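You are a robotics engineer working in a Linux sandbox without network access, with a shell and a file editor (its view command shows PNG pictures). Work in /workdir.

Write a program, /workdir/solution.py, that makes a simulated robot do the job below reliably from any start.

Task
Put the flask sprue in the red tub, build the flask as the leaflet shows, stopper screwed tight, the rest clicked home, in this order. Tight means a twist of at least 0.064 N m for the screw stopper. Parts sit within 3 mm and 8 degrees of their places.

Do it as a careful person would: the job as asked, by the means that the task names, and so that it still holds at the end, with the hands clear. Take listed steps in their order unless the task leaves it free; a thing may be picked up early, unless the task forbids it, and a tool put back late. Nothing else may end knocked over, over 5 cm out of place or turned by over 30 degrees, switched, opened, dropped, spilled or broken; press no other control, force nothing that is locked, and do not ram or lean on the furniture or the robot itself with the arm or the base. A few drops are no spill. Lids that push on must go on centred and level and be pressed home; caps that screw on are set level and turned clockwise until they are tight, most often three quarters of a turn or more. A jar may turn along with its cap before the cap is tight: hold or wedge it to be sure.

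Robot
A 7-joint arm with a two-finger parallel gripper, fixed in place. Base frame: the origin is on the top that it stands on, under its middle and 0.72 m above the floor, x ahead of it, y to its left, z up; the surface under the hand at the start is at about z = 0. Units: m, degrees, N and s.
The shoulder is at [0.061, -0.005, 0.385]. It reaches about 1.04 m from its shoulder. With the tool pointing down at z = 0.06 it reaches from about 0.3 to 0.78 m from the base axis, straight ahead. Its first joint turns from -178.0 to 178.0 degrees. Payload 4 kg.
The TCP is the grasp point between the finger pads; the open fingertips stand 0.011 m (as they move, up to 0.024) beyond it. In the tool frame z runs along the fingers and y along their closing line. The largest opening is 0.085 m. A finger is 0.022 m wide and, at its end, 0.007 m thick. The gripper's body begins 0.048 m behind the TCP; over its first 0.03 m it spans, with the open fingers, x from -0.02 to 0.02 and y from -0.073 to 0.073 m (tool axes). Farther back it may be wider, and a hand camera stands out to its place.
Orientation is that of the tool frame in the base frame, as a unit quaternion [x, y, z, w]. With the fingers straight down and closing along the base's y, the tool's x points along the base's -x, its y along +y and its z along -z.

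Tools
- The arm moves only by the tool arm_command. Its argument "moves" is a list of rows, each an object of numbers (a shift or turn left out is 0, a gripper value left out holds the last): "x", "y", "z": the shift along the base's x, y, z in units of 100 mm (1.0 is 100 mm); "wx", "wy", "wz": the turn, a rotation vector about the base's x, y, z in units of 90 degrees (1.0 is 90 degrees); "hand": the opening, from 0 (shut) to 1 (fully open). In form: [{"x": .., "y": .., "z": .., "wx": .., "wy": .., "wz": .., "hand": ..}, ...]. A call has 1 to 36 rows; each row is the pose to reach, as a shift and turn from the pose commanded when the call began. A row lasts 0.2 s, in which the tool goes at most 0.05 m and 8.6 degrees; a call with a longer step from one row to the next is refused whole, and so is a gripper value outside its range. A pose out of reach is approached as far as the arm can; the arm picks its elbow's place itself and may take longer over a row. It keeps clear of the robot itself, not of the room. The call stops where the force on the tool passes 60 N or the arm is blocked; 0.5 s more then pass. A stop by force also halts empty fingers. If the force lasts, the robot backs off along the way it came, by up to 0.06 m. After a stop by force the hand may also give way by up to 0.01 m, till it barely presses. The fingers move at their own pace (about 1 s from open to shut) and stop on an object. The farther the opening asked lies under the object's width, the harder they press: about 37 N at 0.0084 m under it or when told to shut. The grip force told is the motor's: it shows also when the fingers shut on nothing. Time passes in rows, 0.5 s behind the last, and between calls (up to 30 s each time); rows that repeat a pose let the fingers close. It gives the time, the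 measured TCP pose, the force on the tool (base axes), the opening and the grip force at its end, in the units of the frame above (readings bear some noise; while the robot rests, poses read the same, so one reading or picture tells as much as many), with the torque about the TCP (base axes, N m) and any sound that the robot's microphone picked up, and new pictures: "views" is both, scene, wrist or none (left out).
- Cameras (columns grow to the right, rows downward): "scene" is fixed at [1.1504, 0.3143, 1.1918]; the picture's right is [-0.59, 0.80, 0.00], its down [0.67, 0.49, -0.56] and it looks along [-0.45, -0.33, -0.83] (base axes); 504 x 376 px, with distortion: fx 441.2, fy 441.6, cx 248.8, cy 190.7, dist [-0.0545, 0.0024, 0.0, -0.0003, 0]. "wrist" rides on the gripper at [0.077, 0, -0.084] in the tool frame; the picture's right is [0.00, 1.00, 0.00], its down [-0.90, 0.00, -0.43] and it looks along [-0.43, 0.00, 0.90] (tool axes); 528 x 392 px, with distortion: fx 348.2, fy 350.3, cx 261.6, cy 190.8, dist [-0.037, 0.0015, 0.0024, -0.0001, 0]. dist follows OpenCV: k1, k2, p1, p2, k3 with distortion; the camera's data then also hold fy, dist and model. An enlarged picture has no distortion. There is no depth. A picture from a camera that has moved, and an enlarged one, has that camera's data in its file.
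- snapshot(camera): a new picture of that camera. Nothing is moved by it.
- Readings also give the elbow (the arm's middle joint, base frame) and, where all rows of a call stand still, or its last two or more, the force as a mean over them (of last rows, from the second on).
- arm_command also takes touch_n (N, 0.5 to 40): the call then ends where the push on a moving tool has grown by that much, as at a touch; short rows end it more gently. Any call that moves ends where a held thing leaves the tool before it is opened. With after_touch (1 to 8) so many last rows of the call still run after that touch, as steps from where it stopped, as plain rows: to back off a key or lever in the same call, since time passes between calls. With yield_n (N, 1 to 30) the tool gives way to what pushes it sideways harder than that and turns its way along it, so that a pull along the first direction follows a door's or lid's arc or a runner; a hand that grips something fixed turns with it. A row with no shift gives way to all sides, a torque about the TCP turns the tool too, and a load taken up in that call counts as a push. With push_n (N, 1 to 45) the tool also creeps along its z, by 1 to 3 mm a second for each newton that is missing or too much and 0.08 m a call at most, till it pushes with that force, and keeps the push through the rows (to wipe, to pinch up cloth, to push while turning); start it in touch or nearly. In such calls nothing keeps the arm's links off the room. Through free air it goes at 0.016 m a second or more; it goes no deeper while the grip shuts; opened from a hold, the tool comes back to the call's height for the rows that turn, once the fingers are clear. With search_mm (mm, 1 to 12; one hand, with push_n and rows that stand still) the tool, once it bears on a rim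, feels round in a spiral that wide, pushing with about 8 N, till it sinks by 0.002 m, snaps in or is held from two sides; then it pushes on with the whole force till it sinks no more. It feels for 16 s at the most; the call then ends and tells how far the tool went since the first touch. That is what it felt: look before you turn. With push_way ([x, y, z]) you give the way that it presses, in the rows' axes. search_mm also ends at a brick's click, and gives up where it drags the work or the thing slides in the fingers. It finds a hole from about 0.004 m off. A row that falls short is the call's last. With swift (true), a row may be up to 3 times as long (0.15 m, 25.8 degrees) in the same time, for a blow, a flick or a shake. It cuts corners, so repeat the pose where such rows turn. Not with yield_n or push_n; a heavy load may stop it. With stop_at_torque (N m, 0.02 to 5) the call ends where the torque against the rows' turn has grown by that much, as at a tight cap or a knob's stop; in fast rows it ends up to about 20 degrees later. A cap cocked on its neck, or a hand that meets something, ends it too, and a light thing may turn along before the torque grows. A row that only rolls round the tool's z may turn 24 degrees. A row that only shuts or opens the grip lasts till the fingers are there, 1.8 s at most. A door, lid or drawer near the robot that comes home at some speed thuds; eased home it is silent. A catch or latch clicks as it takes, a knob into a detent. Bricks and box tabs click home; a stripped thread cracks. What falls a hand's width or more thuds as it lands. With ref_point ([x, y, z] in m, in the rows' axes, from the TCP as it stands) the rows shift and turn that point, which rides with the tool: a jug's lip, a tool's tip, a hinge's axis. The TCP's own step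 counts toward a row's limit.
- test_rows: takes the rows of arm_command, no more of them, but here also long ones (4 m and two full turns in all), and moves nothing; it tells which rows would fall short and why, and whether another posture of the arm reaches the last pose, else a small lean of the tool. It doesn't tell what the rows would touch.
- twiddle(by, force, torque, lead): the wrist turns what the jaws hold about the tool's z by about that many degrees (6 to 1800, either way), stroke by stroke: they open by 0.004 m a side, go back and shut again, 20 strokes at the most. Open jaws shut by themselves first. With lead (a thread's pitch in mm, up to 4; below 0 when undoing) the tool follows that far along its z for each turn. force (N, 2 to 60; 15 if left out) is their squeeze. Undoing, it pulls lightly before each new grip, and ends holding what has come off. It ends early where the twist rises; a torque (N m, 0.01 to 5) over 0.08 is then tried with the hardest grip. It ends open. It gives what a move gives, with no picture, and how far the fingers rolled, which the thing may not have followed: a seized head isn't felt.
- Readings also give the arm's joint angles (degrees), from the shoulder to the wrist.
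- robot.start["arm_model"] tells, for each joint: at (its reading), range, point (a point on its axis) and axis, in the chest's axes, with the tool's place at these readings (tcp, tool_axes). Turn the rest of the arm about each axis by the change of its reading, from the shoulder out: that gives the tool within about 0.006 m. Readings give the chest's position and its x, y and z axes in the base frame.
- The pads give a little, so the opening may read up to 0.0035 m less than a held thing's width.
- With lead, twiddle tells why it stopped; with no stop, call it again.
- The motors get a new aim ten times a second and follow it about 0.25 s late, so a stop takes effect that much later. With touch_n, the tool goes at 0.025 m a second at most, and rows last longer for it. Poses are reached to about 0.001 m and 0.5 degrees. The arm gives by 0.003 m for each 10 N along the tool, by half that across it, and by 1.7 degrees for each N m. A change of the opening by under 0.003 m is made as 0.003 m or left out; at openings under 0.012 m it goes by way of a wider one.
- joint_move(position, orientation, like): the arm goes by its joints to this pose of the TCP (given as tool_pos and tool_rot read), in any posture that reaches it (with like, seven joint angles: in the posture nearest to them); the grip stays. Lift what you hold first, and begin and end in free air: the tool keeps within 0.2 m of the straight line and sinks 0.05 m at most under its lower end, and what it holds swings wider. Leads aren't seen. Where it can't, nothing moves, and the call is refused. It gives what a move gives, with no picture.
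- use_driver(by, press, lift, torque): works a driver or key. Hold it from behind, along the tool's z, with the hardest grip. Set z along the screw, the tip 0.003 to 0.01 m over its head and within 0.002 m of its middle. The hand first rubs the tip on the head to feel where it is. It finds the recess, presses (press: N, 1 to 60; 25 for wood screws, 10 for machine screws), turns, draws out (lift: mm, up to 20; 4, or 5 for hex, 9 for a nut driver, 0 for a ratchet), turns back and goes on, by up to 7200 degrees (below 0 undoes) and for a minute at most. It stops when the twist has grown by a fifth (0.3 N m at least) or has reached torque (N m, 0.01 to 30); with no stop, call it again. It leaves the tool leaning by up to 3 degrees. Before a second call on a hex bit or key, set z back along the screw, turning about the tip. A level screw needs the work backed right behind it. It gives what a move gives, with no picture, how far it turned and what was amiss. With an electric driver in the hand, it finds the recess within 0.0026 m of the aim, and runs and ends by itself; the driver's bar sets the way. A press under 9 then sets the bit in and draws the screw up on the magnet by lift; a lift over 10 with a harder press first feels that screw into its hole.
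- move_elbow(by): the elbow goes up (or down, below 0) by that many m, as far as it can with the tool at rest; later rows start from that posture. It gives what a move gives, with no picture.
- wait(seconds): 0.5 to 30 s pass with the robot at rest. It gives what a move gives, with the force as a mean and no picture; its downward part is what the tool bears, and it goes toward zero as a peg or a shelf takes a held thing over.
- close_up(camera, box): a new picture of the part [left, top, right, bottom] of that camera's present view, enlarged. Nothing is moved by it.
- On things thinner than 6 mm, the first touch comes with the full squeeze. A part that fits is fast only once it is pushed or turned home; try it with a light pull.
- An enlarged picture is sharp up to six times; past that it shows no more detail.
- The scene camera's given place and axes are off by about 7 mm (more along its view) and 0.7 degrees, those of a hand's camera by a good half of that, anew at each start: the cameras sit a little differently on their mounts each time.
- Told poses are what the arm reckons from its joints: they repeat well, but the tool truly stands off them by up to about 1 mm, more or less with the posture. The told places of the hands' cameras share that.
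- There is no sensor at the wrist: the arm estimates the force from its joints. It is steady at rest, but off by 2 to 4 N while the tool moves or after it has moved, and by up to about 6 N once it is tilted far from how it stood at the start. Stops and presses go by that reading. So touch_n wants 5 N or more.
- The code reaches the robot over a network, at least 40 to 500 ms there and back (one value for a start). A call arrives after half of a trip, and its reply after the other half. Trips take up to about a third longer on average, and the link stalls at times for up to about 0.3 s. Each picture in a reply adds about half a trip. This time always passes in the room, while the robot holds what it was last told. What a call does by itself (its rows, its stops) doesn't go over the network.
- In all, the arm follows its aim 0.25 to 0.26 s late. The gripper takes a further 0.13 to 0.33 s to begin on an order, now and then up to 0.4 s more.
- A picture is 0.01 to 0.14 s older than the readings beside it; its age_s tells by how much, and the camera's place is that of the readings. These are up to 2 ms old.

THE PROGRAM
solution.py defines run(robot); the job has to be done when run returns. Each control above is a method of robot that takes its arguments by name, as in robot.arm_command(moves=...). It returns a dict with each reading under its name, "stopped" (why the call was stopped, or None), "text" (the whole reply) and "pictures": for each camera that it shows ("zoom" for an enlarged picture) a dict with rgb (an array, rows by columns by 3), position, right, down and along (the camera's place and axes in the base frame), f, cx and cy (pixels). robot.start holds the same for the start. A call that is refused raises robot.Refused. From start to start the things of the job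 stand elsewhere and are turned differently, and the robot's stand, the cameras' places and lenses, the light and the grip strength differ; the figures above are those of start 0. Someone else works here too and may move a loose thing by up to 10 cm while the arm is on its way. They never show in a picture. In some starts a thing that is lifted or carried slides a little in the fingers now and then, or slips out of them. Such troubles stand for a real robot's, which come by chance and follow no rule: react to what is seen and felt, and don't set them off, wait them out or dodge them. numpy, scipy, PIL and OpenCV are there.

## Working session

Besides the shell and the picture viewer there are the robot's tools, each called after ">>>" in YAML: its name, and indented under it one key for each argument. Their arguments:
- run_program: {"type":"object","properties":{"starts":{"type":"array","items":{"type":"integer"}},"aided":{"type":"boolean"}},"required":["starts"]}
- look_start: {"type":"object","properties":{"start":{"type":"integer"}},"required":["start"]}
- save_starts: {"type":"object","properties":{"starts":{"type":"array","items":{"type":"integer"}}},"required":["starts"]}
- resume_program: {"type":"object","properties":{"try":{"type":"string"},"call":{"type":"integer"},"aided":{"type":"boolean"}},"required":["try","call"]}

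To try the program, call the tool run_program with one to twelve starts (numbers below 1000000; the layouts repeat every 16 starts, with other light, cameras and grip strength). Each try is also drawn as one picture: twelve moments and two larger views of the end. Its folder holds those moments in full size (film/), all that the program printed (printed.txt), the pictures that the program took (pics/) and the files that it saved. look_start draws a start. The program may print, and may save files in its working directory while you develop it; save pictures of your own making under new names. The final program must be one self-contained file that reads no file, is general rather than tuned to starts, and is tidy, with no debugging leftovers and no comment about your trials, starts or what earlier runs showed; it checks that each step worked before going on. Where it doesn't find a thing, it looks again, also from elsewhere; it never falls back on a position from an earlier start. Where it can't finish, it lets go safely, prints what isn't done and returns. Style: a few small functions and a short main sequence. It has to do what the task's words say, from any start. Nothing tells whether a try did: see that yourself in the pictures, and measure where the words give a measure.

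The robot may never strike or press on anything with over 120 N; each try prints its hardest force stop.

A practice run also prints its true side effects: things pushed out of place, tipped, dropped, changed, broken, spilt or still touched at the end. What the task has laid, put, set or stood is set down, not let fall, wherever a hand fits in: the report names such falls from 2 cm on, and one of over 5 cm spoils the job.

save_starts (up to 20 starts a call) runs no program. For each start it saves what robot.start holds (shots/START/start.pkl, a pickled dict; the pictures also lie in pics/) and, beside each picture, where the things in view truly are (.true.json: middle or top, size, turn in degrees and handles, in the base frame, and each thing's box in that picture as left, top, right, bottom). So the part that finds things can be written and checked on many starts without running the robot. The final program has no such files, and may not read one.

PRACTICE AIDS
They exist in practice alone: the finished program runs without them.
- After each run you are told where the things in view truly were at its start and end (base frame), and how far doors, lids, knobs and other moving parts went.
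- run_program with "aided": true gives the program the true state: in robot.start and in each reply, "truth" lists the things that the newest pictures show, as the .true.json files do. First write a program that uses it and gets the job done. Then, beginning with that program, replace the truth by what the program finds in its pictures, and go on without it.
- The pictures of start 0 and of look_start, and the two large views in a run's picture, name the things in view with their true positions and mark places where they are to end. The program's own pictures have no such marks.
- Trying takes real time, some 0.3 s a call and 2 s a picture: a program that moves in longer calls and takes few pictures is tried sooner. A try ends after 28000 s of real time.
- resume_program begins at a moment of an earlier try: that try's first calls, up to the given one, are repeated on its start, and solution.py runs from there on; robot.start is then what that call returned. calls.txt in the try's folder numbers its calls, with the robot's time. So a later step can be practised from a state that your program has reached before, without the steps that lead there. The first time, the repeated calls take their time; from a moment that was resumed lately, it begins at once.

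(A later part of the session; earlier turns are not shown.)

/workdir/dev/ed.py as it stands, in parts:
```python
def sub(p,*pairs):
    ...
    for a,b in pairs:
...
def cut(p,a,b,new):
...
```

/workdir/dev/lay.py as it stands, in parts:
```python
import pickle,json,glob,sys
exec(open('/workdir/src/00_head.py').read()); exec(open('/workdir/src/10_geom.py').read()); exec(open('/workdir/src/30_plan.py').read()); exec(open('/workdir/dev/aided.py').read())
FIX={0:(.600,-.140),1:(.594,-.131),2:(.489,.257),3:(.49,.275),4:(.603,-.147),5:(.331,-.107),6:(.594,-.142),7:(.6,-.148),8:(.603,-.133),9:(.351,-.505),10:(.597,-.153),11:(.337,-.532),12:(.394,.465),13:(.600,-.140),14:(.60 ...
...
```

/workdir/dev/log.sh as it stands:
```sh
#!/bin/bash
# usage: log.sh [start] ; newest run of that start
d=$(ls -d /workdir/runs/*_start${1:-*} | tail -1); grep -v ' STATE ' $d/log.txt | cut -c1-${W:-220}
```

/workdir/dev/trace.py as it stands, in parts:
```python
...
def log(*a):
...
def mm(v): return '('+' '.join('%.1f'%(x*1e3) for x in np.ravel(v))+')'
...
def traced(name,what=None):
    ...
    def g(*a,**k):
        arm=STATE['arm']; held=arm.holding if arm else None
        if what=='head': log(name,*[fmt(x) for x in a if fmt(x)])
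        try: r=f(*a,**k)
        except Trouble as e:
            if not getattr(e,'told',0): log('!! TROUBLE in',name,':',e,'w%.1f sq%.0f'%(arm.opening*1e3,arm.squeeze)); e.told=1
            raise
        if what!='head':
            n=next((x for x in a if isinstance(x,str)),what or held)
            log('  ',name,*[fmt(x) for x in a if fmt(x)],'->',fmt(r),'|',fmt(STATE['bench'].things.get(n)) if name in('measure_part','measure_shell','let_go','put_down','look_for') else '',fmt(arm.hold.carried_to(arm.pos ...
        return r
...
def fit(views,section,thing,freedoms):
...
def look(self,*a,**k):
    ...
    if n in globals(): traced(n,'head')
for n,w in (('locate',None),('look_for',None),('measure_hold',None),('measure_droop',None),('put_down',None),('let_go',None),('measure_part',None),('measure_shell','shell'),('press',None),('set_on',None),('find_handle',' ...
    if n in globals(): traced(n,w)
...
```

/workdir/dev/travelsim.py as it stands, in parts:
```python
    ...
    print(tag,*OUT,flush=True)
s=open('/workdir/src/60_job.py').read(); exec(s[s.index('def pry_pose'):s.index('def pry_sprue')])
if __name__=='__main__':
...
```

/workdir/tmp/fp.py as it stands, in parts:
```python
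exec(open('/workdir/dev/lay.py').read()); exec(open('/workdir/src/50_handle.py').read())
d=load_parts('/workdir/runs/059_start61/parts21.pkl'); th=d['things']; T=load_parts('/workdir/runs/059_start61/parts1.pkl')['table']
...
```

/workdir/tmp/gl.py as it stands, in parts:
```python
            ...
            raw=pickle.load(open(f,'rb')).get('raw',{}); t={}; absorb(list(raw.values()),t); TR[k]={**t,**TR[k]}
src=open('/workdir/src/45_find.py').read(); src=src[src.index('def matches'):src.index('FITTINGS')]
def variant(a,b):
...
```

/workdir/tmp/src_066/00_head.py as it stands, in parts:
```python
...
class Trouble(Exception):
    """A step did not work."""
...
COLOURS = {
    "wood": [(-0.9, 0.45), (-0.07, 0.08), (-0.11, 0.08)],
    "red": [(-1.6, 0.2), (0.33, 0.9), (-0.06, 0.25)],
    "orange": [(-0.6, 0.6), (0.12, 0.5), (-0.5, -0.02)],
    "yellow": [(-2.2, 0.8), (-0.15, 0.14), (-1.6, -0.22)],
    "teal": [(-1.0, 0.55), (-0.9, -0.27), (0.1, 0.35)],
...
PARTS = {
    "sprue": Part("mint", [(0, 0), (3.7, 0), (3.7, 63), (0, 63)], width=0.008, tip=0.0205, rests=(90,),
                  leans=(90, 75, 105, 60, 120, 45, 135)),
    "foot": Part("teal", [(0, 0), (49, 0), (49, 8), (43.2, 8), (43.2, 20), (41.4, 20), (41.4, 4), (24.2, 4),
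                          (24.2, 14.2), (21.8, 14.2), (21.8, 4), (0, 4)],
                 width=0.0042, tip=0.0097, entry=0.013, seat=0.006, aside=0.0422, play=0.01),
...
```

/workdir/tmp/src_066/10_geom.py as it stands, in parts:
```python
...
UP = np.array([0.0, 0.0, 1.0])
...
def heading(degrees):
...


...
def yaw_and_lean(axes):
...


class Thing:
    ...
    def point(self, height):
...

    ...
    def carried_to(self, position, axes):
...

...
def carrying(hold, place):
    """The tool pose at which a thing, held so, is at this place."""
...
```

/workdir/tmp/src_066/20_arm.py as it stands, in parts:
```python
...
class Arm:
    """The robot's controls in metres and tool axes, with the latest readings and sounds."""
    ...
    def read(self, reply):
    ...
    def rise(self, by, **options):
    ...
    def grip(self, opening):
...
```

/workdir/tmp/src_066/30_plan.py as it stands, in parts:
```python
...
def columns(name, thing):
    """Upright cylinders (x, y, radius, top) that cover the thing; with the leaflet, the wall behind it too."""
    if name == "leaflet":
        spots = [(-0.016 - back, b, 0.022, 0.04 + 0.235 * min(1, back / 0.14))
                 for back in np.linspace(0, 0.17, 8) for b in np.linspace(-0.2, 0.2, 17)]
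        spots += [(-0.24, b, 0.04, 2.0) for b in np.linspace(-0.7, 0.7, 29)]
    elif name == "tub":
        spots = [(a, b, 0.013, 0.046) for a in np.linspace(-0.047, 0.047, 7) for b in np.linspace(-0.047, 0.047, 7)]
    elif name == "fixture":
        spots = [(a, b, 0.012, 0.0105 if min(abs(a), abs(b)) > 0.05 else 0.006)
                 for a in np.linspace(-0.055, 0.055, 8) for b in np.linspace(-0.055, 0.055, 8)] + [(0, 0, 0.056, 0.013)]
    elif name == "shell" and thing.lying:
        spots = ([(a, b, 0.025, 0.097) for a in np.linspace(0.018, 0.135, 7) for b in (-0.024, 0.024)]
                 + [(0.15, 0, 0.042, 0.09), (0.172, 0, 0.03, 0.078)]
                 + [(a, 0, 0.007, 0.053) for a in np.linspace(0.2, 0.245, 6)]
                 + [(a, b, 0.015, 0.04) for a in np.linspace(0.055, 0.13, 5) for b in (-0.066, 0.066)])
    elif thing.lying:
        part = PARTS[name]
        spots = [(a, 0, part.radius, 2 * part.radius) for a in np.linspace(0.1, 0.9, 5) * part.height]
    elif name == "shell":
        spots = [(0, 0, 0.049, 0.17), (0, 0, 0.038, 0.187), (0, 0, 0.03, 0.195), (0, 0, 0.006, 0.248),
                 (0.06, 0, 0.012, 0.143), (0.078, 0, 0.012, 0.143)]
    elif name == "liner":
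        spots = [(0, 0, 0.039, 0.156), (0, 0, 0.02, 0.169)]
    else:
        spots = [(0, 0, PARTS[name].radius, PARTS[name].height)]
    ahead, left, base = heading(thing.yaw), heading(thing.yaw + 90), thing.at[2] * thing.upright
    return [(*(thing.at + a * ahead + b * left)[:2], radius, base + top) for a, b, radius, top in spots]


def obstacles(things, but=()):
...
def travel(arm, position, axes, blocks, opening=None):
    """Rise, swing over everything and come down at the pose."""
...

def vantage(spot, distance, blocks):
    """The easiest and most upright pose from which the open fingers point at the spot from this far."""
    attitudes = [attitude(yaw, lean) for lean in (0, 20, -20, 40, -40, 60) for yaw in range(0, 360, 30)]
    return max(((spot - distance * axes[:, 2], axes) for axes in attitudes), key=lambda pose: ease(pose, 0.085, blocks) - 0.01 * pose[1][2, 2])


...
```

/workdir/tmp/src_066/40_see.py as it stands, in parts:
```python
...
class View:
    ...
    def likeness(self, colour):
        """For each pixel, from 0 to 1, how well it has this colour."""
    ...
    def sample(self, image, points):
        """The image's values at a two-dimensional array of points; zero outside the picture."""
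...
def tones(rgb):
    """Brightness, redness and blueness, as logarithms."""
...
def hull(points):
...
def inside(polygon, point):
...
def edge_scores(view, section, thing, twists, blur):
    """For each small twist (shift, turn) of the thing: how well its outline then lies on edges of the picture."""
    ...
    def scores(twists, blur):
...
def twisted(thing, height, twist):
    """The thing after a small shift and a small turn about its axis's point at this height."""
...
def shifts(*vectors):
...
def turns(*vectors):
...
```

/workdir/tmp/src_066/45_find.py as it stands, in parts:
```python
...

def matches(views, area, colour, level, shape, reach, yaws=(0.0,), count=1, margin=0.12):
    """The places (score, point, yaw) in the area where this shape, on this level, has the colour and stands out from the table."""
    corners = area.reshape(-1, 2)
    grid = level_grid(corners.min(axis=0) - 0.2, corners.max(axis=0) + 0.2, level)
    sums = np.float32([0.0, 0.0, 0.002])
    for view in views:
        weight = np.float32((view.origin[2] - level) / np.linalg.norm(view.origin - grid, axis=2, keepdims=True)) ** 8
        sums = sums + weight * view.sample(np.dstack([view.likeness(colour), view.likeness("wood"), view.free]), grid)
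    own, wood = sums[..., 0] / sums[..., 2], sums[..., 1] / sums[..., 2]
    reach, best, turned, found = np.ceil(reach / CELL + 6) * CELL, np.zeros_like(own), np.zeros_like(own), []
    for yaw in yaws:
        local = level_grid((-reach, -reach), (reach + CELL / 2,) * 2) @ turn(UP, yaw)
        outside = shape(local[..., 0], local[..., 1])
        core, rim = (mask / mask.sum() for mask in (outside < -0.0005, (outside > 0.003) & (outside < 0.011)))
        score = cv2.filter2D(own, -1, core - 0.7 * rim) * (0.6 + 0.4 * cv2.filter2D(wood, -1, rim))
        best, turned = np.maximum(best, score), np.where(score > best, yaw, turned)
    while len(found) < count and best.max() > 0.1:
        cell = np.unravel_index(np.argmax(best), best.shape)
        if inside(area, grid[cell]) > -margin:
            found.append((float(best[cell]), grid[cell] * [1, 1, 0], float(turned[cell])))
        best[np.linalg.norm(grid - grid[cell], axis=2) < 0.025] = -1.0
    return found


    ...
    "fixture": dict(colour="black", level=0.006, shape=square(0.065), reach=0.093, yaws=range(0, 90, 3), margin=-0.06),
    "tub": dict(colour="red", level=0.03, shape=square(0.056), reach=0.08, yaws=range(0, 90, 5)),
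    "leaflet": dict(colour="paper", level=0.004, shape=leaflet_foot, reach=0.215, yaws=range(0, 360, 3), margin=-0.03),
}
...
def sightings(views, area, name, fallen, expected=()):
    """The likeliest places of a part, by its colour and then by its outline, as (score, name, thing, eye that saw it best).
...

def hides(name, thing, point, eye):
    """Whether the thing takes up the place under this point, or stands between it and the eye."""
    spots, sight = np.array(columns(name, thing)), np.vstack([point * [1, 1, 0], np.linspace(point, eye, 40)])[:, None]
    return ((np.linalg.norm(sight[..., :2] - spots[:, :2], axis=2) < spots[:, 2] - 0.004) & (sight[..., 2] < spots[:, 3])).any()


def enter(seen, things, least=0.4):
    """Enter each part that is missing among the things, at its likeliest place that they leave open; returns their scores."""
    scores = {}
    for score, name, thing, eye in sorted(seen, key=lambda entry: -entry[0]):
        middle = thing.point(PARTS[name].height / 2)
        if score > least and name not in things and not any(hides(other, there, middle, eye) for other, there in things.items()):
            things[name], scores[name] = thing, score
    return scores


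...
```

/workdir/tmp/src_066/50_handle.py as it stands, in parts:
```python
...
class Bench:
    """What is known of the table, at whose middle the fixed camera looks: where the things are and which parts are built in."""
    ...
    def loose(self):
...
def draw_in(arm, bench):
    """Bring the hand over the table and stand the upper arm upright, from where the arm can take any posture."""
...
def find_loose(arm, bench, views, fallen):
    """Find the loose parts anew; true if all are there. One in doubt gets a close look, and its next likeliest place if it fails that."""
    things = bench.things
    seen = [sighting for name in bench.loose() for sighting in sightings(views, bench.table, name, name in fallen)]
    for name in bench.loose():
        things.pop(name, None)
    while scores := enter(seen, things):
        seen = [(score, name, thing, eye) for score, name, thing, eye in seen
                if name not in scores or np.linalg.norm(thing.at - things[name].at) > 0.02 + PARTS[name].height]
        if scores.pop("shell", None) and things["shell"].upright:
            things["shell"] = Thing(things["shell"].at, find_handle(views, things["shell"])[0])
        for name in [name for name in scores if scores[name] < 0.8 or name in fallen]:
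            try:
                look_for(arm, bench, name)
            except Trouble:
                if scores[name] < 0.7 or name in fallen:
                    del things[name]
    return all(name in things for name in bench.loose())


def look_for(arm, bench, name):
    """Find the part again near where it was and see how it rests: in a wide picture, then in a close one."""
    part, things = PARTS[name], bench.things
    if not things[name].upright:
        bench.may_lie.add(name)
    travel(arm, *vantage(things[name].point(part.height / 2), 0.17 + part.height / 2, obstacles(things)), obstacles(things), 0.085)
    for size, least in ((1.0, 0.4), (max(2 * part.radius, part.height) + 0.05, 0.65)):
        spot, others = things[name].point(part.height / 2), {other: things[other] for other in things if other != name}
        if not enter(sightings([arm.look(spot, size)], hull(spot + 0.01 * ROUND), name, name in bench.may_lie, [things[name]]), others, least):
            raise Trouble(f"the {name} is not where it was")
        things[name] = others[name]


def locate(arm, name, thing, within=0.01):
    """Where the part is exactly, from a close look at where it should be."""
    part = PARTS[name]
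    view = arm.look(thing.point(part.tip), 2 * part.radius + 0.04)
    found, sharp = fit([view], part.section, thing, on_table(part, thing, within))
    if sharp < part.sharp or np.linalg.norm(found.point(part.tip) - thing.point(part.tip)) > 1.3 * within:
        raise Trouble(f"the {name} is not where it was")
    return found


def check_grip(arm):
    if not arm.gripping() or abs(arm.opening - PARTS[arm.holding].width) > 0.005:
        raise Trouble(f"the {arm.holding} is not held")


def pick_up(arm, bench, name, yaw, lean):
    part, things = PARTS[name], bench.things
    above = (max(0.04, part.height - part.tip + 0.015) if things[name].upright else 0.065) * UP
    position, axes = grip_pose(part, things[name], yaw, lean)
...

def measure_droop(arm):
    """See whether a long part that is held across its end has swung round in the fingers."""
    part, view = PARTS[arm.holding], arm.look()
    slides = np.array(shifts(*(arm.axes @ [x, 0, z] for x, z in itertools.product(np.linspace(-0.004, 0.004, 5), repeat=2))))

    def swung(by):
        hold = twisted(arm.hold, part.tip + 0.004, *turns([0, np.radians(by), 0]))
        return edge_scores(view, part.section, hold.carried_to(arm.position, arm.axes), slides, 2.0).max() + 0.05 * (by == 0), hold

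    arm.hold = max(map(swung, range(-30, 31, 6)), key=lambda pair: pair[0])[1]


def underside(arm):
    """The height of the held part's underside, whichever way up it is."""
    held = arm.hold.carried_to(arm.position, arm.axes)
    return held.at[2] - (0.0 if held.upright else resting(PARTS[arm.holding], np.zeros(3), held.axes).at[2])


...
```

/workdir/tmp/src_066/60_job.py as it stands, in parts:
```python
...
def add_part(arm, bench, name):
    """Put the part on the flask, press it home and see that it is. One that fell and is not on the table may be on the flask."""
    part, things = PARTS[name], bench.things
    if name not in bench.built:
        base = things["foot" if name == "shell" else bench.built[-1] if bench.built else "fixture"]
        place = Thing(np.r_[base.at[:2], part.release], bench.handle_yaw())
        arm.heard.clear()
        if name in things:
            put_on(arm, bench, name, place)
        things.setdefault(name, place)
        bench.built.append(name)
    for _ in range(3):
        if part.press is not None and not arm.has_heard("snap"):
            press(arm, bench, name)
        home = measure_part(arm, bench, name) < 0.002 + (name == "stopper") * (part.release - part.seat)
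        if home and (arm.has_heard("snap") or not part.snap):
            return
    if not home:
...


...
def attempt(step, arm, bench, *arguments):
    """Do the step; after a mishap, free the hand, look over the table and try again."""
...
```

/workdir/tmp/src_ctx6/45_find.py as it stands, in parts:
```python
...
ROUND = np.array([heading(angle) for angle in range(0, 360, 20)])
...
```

```bash
cd /workdir; cat > tmp/e1.py <<'E'
exec(open('dev/ed.py').read())
sub('30_plan.py',('for b in np.linspace(-0.2, 0.2, 17)]','for b in np.linspace(-0.195, 0.195, 17)]'),
('''    elif name == "liner":
        spots = [(0, 0, 0.039''','''    elif name == "foot":
        spots = [(0, 0, 0.049, 0.008), (0, 0, 0.0242, 0.0142)] + [(*0.0423 * heading(angle)[:2], 0.002, 0.02) for angle in range(0, 360, 12)]
    elif name == "liner":
        spots = [(0, 0, 0.039'''),
('''def vantage(spot, distance, blocks):
''','''def vantage(spot, distance, blocks, yaws=range(0, 360, 30)):
'''),('for lean in (0, 20, -20, 40, -40, 60) for yaw in range(0, 360, 30)]','for lean in (0, 20, -20, 40, -40, 60) for yaw in yaws]'))
sub('45_find.py',('count=1, margin=0.12):','count=1, margin=0.06):'),
('''        sums = sums + weight * view.sample(np.dstack([view.likeness(colour), view.likeness("wood"), view.free]), grid)
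''','''        glare = (view.tones[..., 0] > 0.2) & (view.likeness(colour) < 0.5) & (colour in ("red", "orange", "teal"))
        layers = np.dstack([view.likeness(colour), view.likeness("wood"), view.free]) * np.float32(1 - 0.9 * glare)[..., None]
        sums = sums + weight * view.sample(layers, grid)
'''),
('''yaws=range(0, 90, 5)),
''','''yaws=range(0, 90, 5), margin=0.12),
'''),
('''        middle = thing.point(PARTS[name].height / 2)
        if score > least and name not in things and not any(hides(other, there, middle, eye) for other, there in things.items()):
''','''        middle, others = thing.point(PARTS[name].height / 2), [other for other in things if PARTS[name].colour in FLAT.get(other, COLOURS)]
        if score > least and name not in things and not any(hides(other, things[other], middle, eye) for other in others):
'''),
('''def hides(''','''FLAT = {"fixture": ("black", "steel"), "foot": ("teal", "mint")}      # a fallen part of another colour can be seen on these


def hides('''))
cut('50_handle.py','        for name in [name for name in scores if','def locate(','''        for name in [name for name in scores if scores[name] < 0.8 or name in fallen]:
            try:
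                look_for(arm, bench, name)
            except Trouble:
                del things[name]
    return all(name in things for name in bench.loose())


def look_for(arm, bench, name):
    """Find the part again near where it was and see how it rests: in a wide picture, then in a close one."""
    part, things = PARTS[name], bench.things
    if not things[name].upright:
        bench.may_lie.add(name)
    travel(arm, *vantage(things[name].point(part.height / 2), 0.17 + part.height / 2, obstacles(things)), obstacles(things), 0.085)
    for size, least in ((1.0, 0.4), (max(2 * part.radius, part.height) + 0.05, 0.65)):
        spot, others = things[name].point(part.height / 2), {other: things[other] for other in things if other != name}
        view = arm.look(spot, size)
        seen = sightings([view], hull(spot + 0.07 * ROUND), name, name in bench.may_lie, [things[name]])
        if not enter(seen, others, least) or inside(bench.table, others[name].at) < -0.06:
            raise Trouble(f"the {name} is not where it was")
        things[name] = others[name]
    flat = np.array([spot for other in FLAT if other in things and other != name for spot in columns(other, things[other])])
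    if (np.linalg.norm(flat[:, :2] - things[name].point(part.height / 2)[:2], axis=1) < flat[:, 2] + 0.7 * part.radius).any():
        measure_perch(arm, bench, name, view)


def measure_perch(arm, bench, name, first):
    """Find the height and the tilt of a part that has landed on something, with a second view from the other side."""
    part, thing, blocks = PARTS[name], bench.things[name], obstacles(bench.things)
    thing = twisted(thing, 0.0, *shifts(0.01 * (first.origin - thing.at) / first.origin[2]))
    spot, yaw = thing.point(part.height / 2), yaw_and_lean(arm.axes)[0]
    travel(arm, *vantage(spot, 0.17, blocks, yaw + np.arange(120, 241, 30)), blocks, 0.085)
    views = [first, arm.look(spot, max(2 * part.radius, part.height) + 0.05)]
    for by in (0.012, 0.004, 0.002):
        thing = fit(views, part.section, thing, shifts(*(by * np.eye(3))))[0]
        thing = fit(views, part.section, thing, shifts(by / 2 * UP) + turns([25 * by, 0, 0], [0, 25 * by, 0]))[0]
    bench.things[name] = thing


''')
cut('50_handle.py','def measure_droop(','def underside(','''def measure_droop(arm):
    """See how far a long part that was lifted by its end has sagged in the fingers; it always does a little."""
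    part, view = PARTS[arm.holding], arm.look()
    slides = np.array(shifts(*(arm.axes @ [x, 0, z] for x, z in itertools.product(np.linspace(-0.004, 0.004, 5), repeat=2))))

    def sagged(by):
        hold = twisted(arm.hold, part.tip + 0.004, *turns([0, np.radians(by) * np.sign(arm.hold.axes[0, 2]), 0]))
        return edge_scores(view, part.section, hold.carried_to(arm.position, arm.axes), slides, 2.0).max() - 0.003 * abs(by - 7), hold

    arm.hold = max(map(sagged, range(-2, 35, 3)), key=lambda pair: pair[0])[1]


''')
sub('60_job.py',('''        if name in things:
            put_on''','''        if name in things and np.linalg.norm((things[name].at - place.at)[:2]) > 0.004:
            put_on'''))
E
python tmp/e1.py; sed -i "s/('look_for',None),/('look_for',None),('measure_perch',None),/; s/'put_down','look_for')/'put_down','look_for','measure_perch')/" dev/trace.py; cat > tmp/perch.py <<'E'
CHAOS={'foot':0,'cushion':0}
_so=set_on
def set_on(arm,bench,name,place):
    if CHAOS.get(name,9)<2:
        CHAOS[name]+=1; rng=np.random.default_rng(int(arm.lens['rgb'].astype(int).sum())+CHAOS[name]+len(name))
        off=heading(rng.uniform(0,360))*rng.uniform(*((.015,.085) if name=='foot' else (.008,.06)))
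        p,a=carrying(arm.hold,place); travel(arm,p+off+.05*UP,a,obstacles(bench.things))
        k=arm.asked; arm.grip(arm.opening+.01); arm.rise(.02); arm.grip(k); log('CHAOS drop',name,mm(off)); raise Trouble('chaos')
    return _so(arm,bench,name,place)
def RESUME(robot):
    arm,bench=Arm(robot),Bench(robot); draw_in(arm,bench)
    for n in ('foot','cushion'): attempt(add_part,arm,bench,n)
    log('DONE')
E
./build.sh dev/trace.py tmp/perch.py
```

```text
(no output)
```

>>> run_program:
  starts: [6,13,11,3]
  aided: true

```text
start 6: the program ran to its end; ended at 1034 s after 618 calls; force stops 0; side effects: none; picture: runs/067_start6/film.png
truly, at the start (base frame, m): flask sprue middle [0.415, -0.195, 0.216], turned 153.0 degrees; flask foot middle [0.795, 0.014, 0.01], turned -160.0 degrees; liner cushion middle [0.743, -0.242, 0.01], turned -44.0 degrees; steel liner middle [0.753, -0.136, 0.085], turned 143.0 degrees; rubber collar middle [0.982, -0.031, 0.005], turned -163.0 degrees; tea strainer middle [0.998, -0.171, 0.019], turned -11.0 degrees; stopper spring middle [0.555, -0.231, 0.01], turned -26.0 degrees; inner cup middle [0.44, 0.005, 0.015], turned 80.0 degrees; small flask shell middle [0.4, -0.187, 0.098], turned 153.0 degrees; neck gasket middle [0.556, 0.017, 0.004], turned -48.0 degrees; screw stopper middle [0.304, -0.042, 0.013], turned 43.0 degrees; pouring button middle [0.496, -0.056, 0.008], turned 176.0 degrees; flask cup middle [0.207, -0.056, 0.026], turned -8.0 degrees
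truly, at the end (base frame, m): flask sprue middle [0.415, -0.195, 0.216], turned 153.0 degrees; flask foot middle [0.6, -0.14, 0.016], turned -108.0 degrees; liner cushion middle [0.602, -0.139, 0.03], turned 86.0 degrees; steel liner middle [0.753, -0.136, 0.085], turned 143.0 degrees; rubber collar middle [0.982, -0.031, 0.005], turned -163.0 degrees; tea strainer middle [0.998, -0.171, 0.019], turned -11.0 degrees; inner cup middle [0.44, 0.005, 0.015], turned 80.0 degrees; small flask shell middle [0.4, -0.187, 0.098], turned 153.0 degrees; neck gasket middle [0.556, 0.017, 0.004], turned -48.0 degrees; screw stopper middle [0.304, -0.042, 0.013], turned 43.0 degrees; pouring button middle [0.495, -0.056, 0.008], turned 176.0 degrees; flask cup middle [0.207, -0.056, 0.026], turned -8.0 degrees; leaflet middle [0.65, -0.406, 0.133], turned -175.0 degrees
<run_path>.Trouble: the hand cannot get at the cushion

start 13: the program ran to its end; ended at 1074 s after 565 calls; force stops 0; side effects: none; picture: runs/067_start13/film.png
truly, at the start (base frame, m): flask sprue middle [0.402, -0.177, 0.216], turned 165.0 degrees; flask foot middle [0.594, 0.056, 0.01], turned 74.0 degrees; liner cushion middle [0.466, -0.024, 0.01], turned 95.0 degrees; steel liner middle [0.905, -0.339, 0.085], turned 174.0 degrees; rubber collar middle [0.771, -0.139, 0.005], turned -66.0 degrees; tea strainer middle [0.943, -0.014, 0.019], turned 125.0 degrees; inner cup middle [0.303, 0.047, 0.015], turned -159.0 degrees; small flask shell middle [0.385, -0.173, 0.098], turned 165.0 degrees; neck gasket middle [0.524, -0.219, 0.004], turned 52.0 degrees; screw stopper middle [0.691, -0.058, 0.013], turned -33.0 degrees; pouring button middle [0.546, -0.057,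 0.008], turned -121.0 degrees; flask cup middle [0.362, -0.041, 0.026], turned -175.0 degrees
truly, at the end (base frame, m): flask sprue middle [0.402, -0.177, 0.216], turned 165.0 degrees; flask foot middle [0.601, -0.14, 0.016], turned -153.0 degrees; liner cushion middle [0.6, -0.14, 0.02], turned -178.0 degrees; steel liner middle [0.905, -0.339, 0.085], turned 174.0 degrees; rubber collar middle [0.771, -0.139, 0.005], turned -66.0 degrees; tea strainer middle [0.943, -0.014, 0.019], turned 125.0 degrees; inner cup middle [0.303, 0.047, 0.015], turned -159.0 degrees; small flask shell middle [0.385, -0.173, 0.098], turned 165.0 degrees; neck gasket middle [0.524, -0.219, 0.004], turned 52.0 degrees; screw stopper middle [0.691, -0.058, 0.013], turned -33.0 degrees; pouring button middle [0.546, -0.057, 0.008], turned -121.0 degrees; flask cup middle [0.362, -0.041, 0.026], turned -175.0 degrees; leaflet middle [0.588, -0.375, 0.133], turned -178.0 degrees; red tub middle [0.231, -0.195, 0.023], turned 180.0 degrees

start 11: the program ran to its end; ended at 1684 s after 925 calls; force stops 0; side effects: none; picture: runs/067_start11/film.png
truly, at the start (base frame, m): flask sprue middle [0.159, -0.425, 0.216], turned 114.0 degrees; red tub top [0.054, -0.229, 0.004], turned 149.0 degrees; flask foot middle [0.546, -0.505, 0.01], turned -62.0 degrees; liner cushion middle [0.277, -0.454, 0.01], turned -21.0 degrees; steel liner middle [0.679, -0.594, 0.085], turned -150.0 degrees; rubber collar middle [0.446, -0.637, 0.005], turned -5.0 degrees; tea strainer middle [0.553, -0.703, 0.019], turned -128.0 degrees; stopper spring middle [0.412, -0.398, 0.01], turned -150.0 degrees; inner cup middle [0.414, -0.482, 0.015], turned -59.0 degrees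; small flask shell middle [0.151, -0.409, 0.098], turned 114.0 degrees; neck gasket middle [0.347, -0.375, 0.004], turned 51.0 degrees; screw stopper middle [0.234, -0.596, 0.013], turned -97.0 degrees; pouring button middle [0.37, -0.316, 0.008], turned -95.0 degrees; flask cup middle [0.274, -0.259, 0.026], turned -85.0 degrees; leaflet middle [0.056, -0.629, 0.133], turned 137.0 degrees
truly, at the end (base frame, m): flask sprue middle [0.159, -0.425, 0.216], turned 114.0 degrees; red tub top [0.054, -0.229, 0.004], turned 149.0 degrees; flask foot middle [0.382, -0.473, 0.037], turned -78.0 degrees; liner cushion middle [0.277, -0.454, 0.01], turned -21.0 degrees; steel liner middle [0.679, -0.594, 0.085], turned -150.0 degrees; rubber collar middle [0.446, -0.637, 0.005], turned -5.0 degrees; tea strainer middle [0.553, -0.703, 0.019], turned -128.0 degrees; stopper spring middle [0.412, -0.398, 0.01], turned -150.0 degrees; inner cup middle [0.415, -0.482, 0.015], turned -59.0 degrees; small flask shell middle [0.151, -0.409, 0.098], turned 114.0 degrees; neck gasket middle [0.347, -0.375, 0.004], turned 51.0 degrees; screw stopper middle [0.234, -0.596, 0.013], turned -97.0 degrees; pouring button middle [0.37, -0.316, 0.008], turned -95.0 degrees; flask cup middle [0.274, -0.259, 0.026], turned -85.0 degrees; leaflet middle [0.056, -0.629, 0.133], turned 137.0 degrees; red tub middle [0.054, -0.229, 0.023], turned 149.0 degrees
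<run_path>.Trouble: the foot is not on the flask

start 3: the program ran to its end; ended at 875 s after 446 calls; force stops 0; side effects: none; picture: runs/067_start3/film.png
truly, at the start (base frame, m): flask sprue middle [0.315, 0.23, 0.216], turned 165.0 degrees; red tub top [0.122, 0.333, 0.004], turned -172.0 degrees; flask foot middle [0.889, 0.233, 0.01], turned -28.0 degrees; liner cushion middle [0.612, 0.166, 0.01], turned -38.0 degrees; steel liner middle [0.665, 0.277, 0.085], turned 26.0 degrees; rubber collar middle [0.761, 0.139, 0.005], turned 116.0 degrees; tea strainer middle [0.752, 0.385, 0.019], turned -53.0 degrees; stopper spring middle [0.208, 0.386, 0.01], turned 33.0 degrees; inner cup middle [0.425, 0.472, 0.015], turned 139.0 degrees; small flask shell middle [0.298, 0.234, 0.098], turned 165.0 degrees; neck gasket middle [0.2, 0.507, 0.004], turned 56.0 degrees; screw stopper middle [0.091, 0.483, 0.013], turned 146.0 degrees; pouring button middle [0.41, 0.163, 0.008], turned -16.0 degrees; flask cup middle [0.269, 0.387, 0.026], turned 94.0 degrees; leaflet middle [0.453, 0.011, 0.133], turned -178.0 degrees
truly, at the end (base frame, m): flask sprue middle [0.315, 0.23, 0.216], turned 165.0 degrees; red tub top [0.122, 0.333, 0.004], turned -172.0 degrees; flask foot middle [0.5, 0.26, 0.016], turned -19.0 degrees; liner cushion middle [0.484, 0.221, 0.036], turned -128.0 degrees; steel liner middle [0.665, 0.277, 0.085], turned 26.0 degrees; tea strainer middle [0.752, 0.385, 0.019], turned -53.0 degrees; stopper spring middle [0.208, 0.386, 0.01], turned 33.0 degrees; inner cup middle [0.425, 0.472, 0.015], turned 139.0 degrees; small flask shell middle [0.298, 0.234, 0.098], turned 165.0 degrees; neck gasket middle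 [0.2, 0.507, 0.004], turned 56.0 degrees; screw stopper middle [0.091, 0.483, 0.013], turned 146.0 degrees; pouring button middle [0.41, 0.163, 0.008], turned -16.0 degrees; flask cup middle [0.269, 0.387, 0.026], turned 94.0 degrees; leaflet middle [0.453, 0.011, 0.133], turned -178.0 degrees; red tub middle [0.122, 0.333, 0.023], turned -172.0 degrees
```

```bash
cd /workdir; for s in 6 13 11 3; do echo == $s; W=165 dev/log.sh $s | sed -n '/CHAOS/,$p' | grep -E 'CHAOS|perch|TROUBLE|pick_up|DONE|measure_part|(foot|cushion) MISSING' | grep -v ': chaos' | sed 's/ \+/ /g' | head -17; done
```

```text
== 6
124 204 CHAOS drop foot (46.5 -27.5 0.0)
185 302 measure_perch foot -> None | (661.2 -181.2 10.1)y0t12.0 TRUE(663.0 -182.0 10.0) y-64.0 t12
185 302 pick_up foot 255 0
202 336 CHAOS drop foot (-32.3 53.4 0.0)
263 433 measure_perch foot -> None | (555.5 -59.0 6.9)y0t4.7 TRUE(555.0 -57.0 7.0) y26.0 t9
263 433 pick_up foot 120 0
291 490 measure_part foot -> -0.0004863 | (599.0 -140.2 5.5)y-135 TRUE(599.0 -140.0 6.0) y-107.0 t0
291 490 pick_up cushion 345 50
318 535 pick_up cushion 15 0
334 555 CHAOS drop cushion (10.9 -0.5 0.0)
393 654 measure_perch cushion -> None | (589.2 -133.0 19.7)y61t31.2 TRUE(593.0 -136.0 29.0) y-164.0 t146
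393 654 pick_up cushion 285 30
419 695 pick_up cushion 300 0
435 715 CHAOS drop cushion (-31.7 -5.0 0.0)
494 812 measure_perch cushion -> None | (611.9 -139.3 29.6)y177t90.0 TRUE(602.0 -139.0 30.0) y86.0 t90
494 812 !! TROUBLE in stage : the hand cannot get at the cushion w85.2 sq0
550 914 measure_perch cushion -> None | (612.0 -139.2 29.9)y177t90.1 TRUE(602.0 -139.0 30.0) y86.0 t90
== 13
 94 177 CHAOS drop foot (-17.1 -75.2 0.0)
159 300 measure_perch foot -> None | (595.8 -228.5 7.3)y-0t8.9 TRUE(596.0 -230.0 7.0) y56.0 t9
159 300 pick_up foot 105 0
176 332 CHAOS drop foot (18.4 -9.0 0.0)
242 455 measure_perch foot -> None | (616.3 -146.4 11.8)y0t7.2 TRUE(615.0 -146.0 12.0) y-77.0 t8
242 455 pick_up foot 60 0
270 517 measure_part foot -> -0.0008746 | (600.5 -139.3 5.1)y-75 TRUE(601.0 -139.0 6.0) y-153.0 t0
270 517 pick_up cushion 0 0
287 546 CHAOS drop cushion (11.1 -10.9 0.0)
356 679 measure_perch cushion -> None | (612.0 -150.0 19.4)y61 TRUE(612.0 -150.0 20.0) y81.0 t0
356 679 pick_up cushion 285 30
383 728 pick_up cushion 300 0
386 735 !! TROUBLE in locate : the cushion is not where it was w55.1 sq0
447 851 pick_up cushion 300 0
465 881 CHAOS drop cushion (3.4 47.6 0.0)
529 1002 pick_up cushion 15 0
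565 1073 measure_part cushion -> -0.0004667 | (599.7 -140.3 9.5)y-30 TRUE(600.0 -140.0 20.0) y-178.0 t180
== 11
220 396 CHAOS drop foot (57.6 50.2 0.0)
276 491 found#7 1 views; foot MISSING
276 491 !! TROUBLE in look_for : the foot is not where it was w85.1 sq1
305 557 found#12 1 views; foot MISSING
305 557 !! TROUBLE in look_for : the foot is not where it was w85.1 sq0
377 667 found#33 1 views; foot MISSING
377 667 !! TROUBLE in look_for : the foot is not where it was w85.1 sq0
390 695 !! TROUBLE in measure_part : the foot is not on the flask w85.1 sq0
446 797 found#38 1 views; foot MISSING
446 797 !! TROUBLE in look_for : the foot is not where it was w85.1 sq0
475 865 found#43 1 views; foot MISSING
475 865 !! TROUBLE in look_for : the foot is not where it was w85.1 sq0
546 982 found#64 1 views; foot MISSING
546 982 !! TROUBLE in look_for : the foot is not where it was w85.1 sq0
559 1010 !! TROUBLE in measure_part : the foot is not on the flask w85.1 sq0
620 1122 found#71 1 views; foot MISSING
620 1122 !! TROUBLE in look_for : the foot is not where it was w85.1 sq0
== 3
109 208 CHAOS drop foot (44.0 -7.4 0.0)
167 316 measure_perch foot -> None | (560.9 244.1 11.4)y1t13.5 TRUE(563.0 244.0 11.0) y-24.0 t14
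167 316 pick_up foot 255 0
184 349 CHAOS drop foot (-3.5 52.4 0.0)
242 455 measure_perch foot -> None | (504.6 335.3 6.0)y0t9.0 TRUE(504.0 338.0 9.0) y99.0 t11
242 455 pick_up foot 135 0
270 510 measure_part foot -> -5.512e-05 | (500.6 259.5 5.9)y-120 TRUE(500.0 260.0 6.0) y-19.0 t0
270 510 pick_up cushion 120 0
287 539 CHAOS drop cushion (-16.2 -38.6 0.0)
341 638 found#12 1 views; cushion MISSING
341 638 !! TROUBLE in look_for : the cushion is not where it was w84.7 sq0
362 693 found#15 1 views; cushion MISSING
362 693 !! TROUBLE in look_for : the cushion is not where it was w84.7 sq0
430 832 found#36 1 views; cushion MISSING
430 832 !! TROUBLE in look_for : the cushion is not where it was w84.7 sq0
446 874 measure_part cushion -> -0.0067 | (500.0 261.0 3.3)y180 TRUE(484.0 221.0 26.0) y-128.0 t0
446 874 DONE
```

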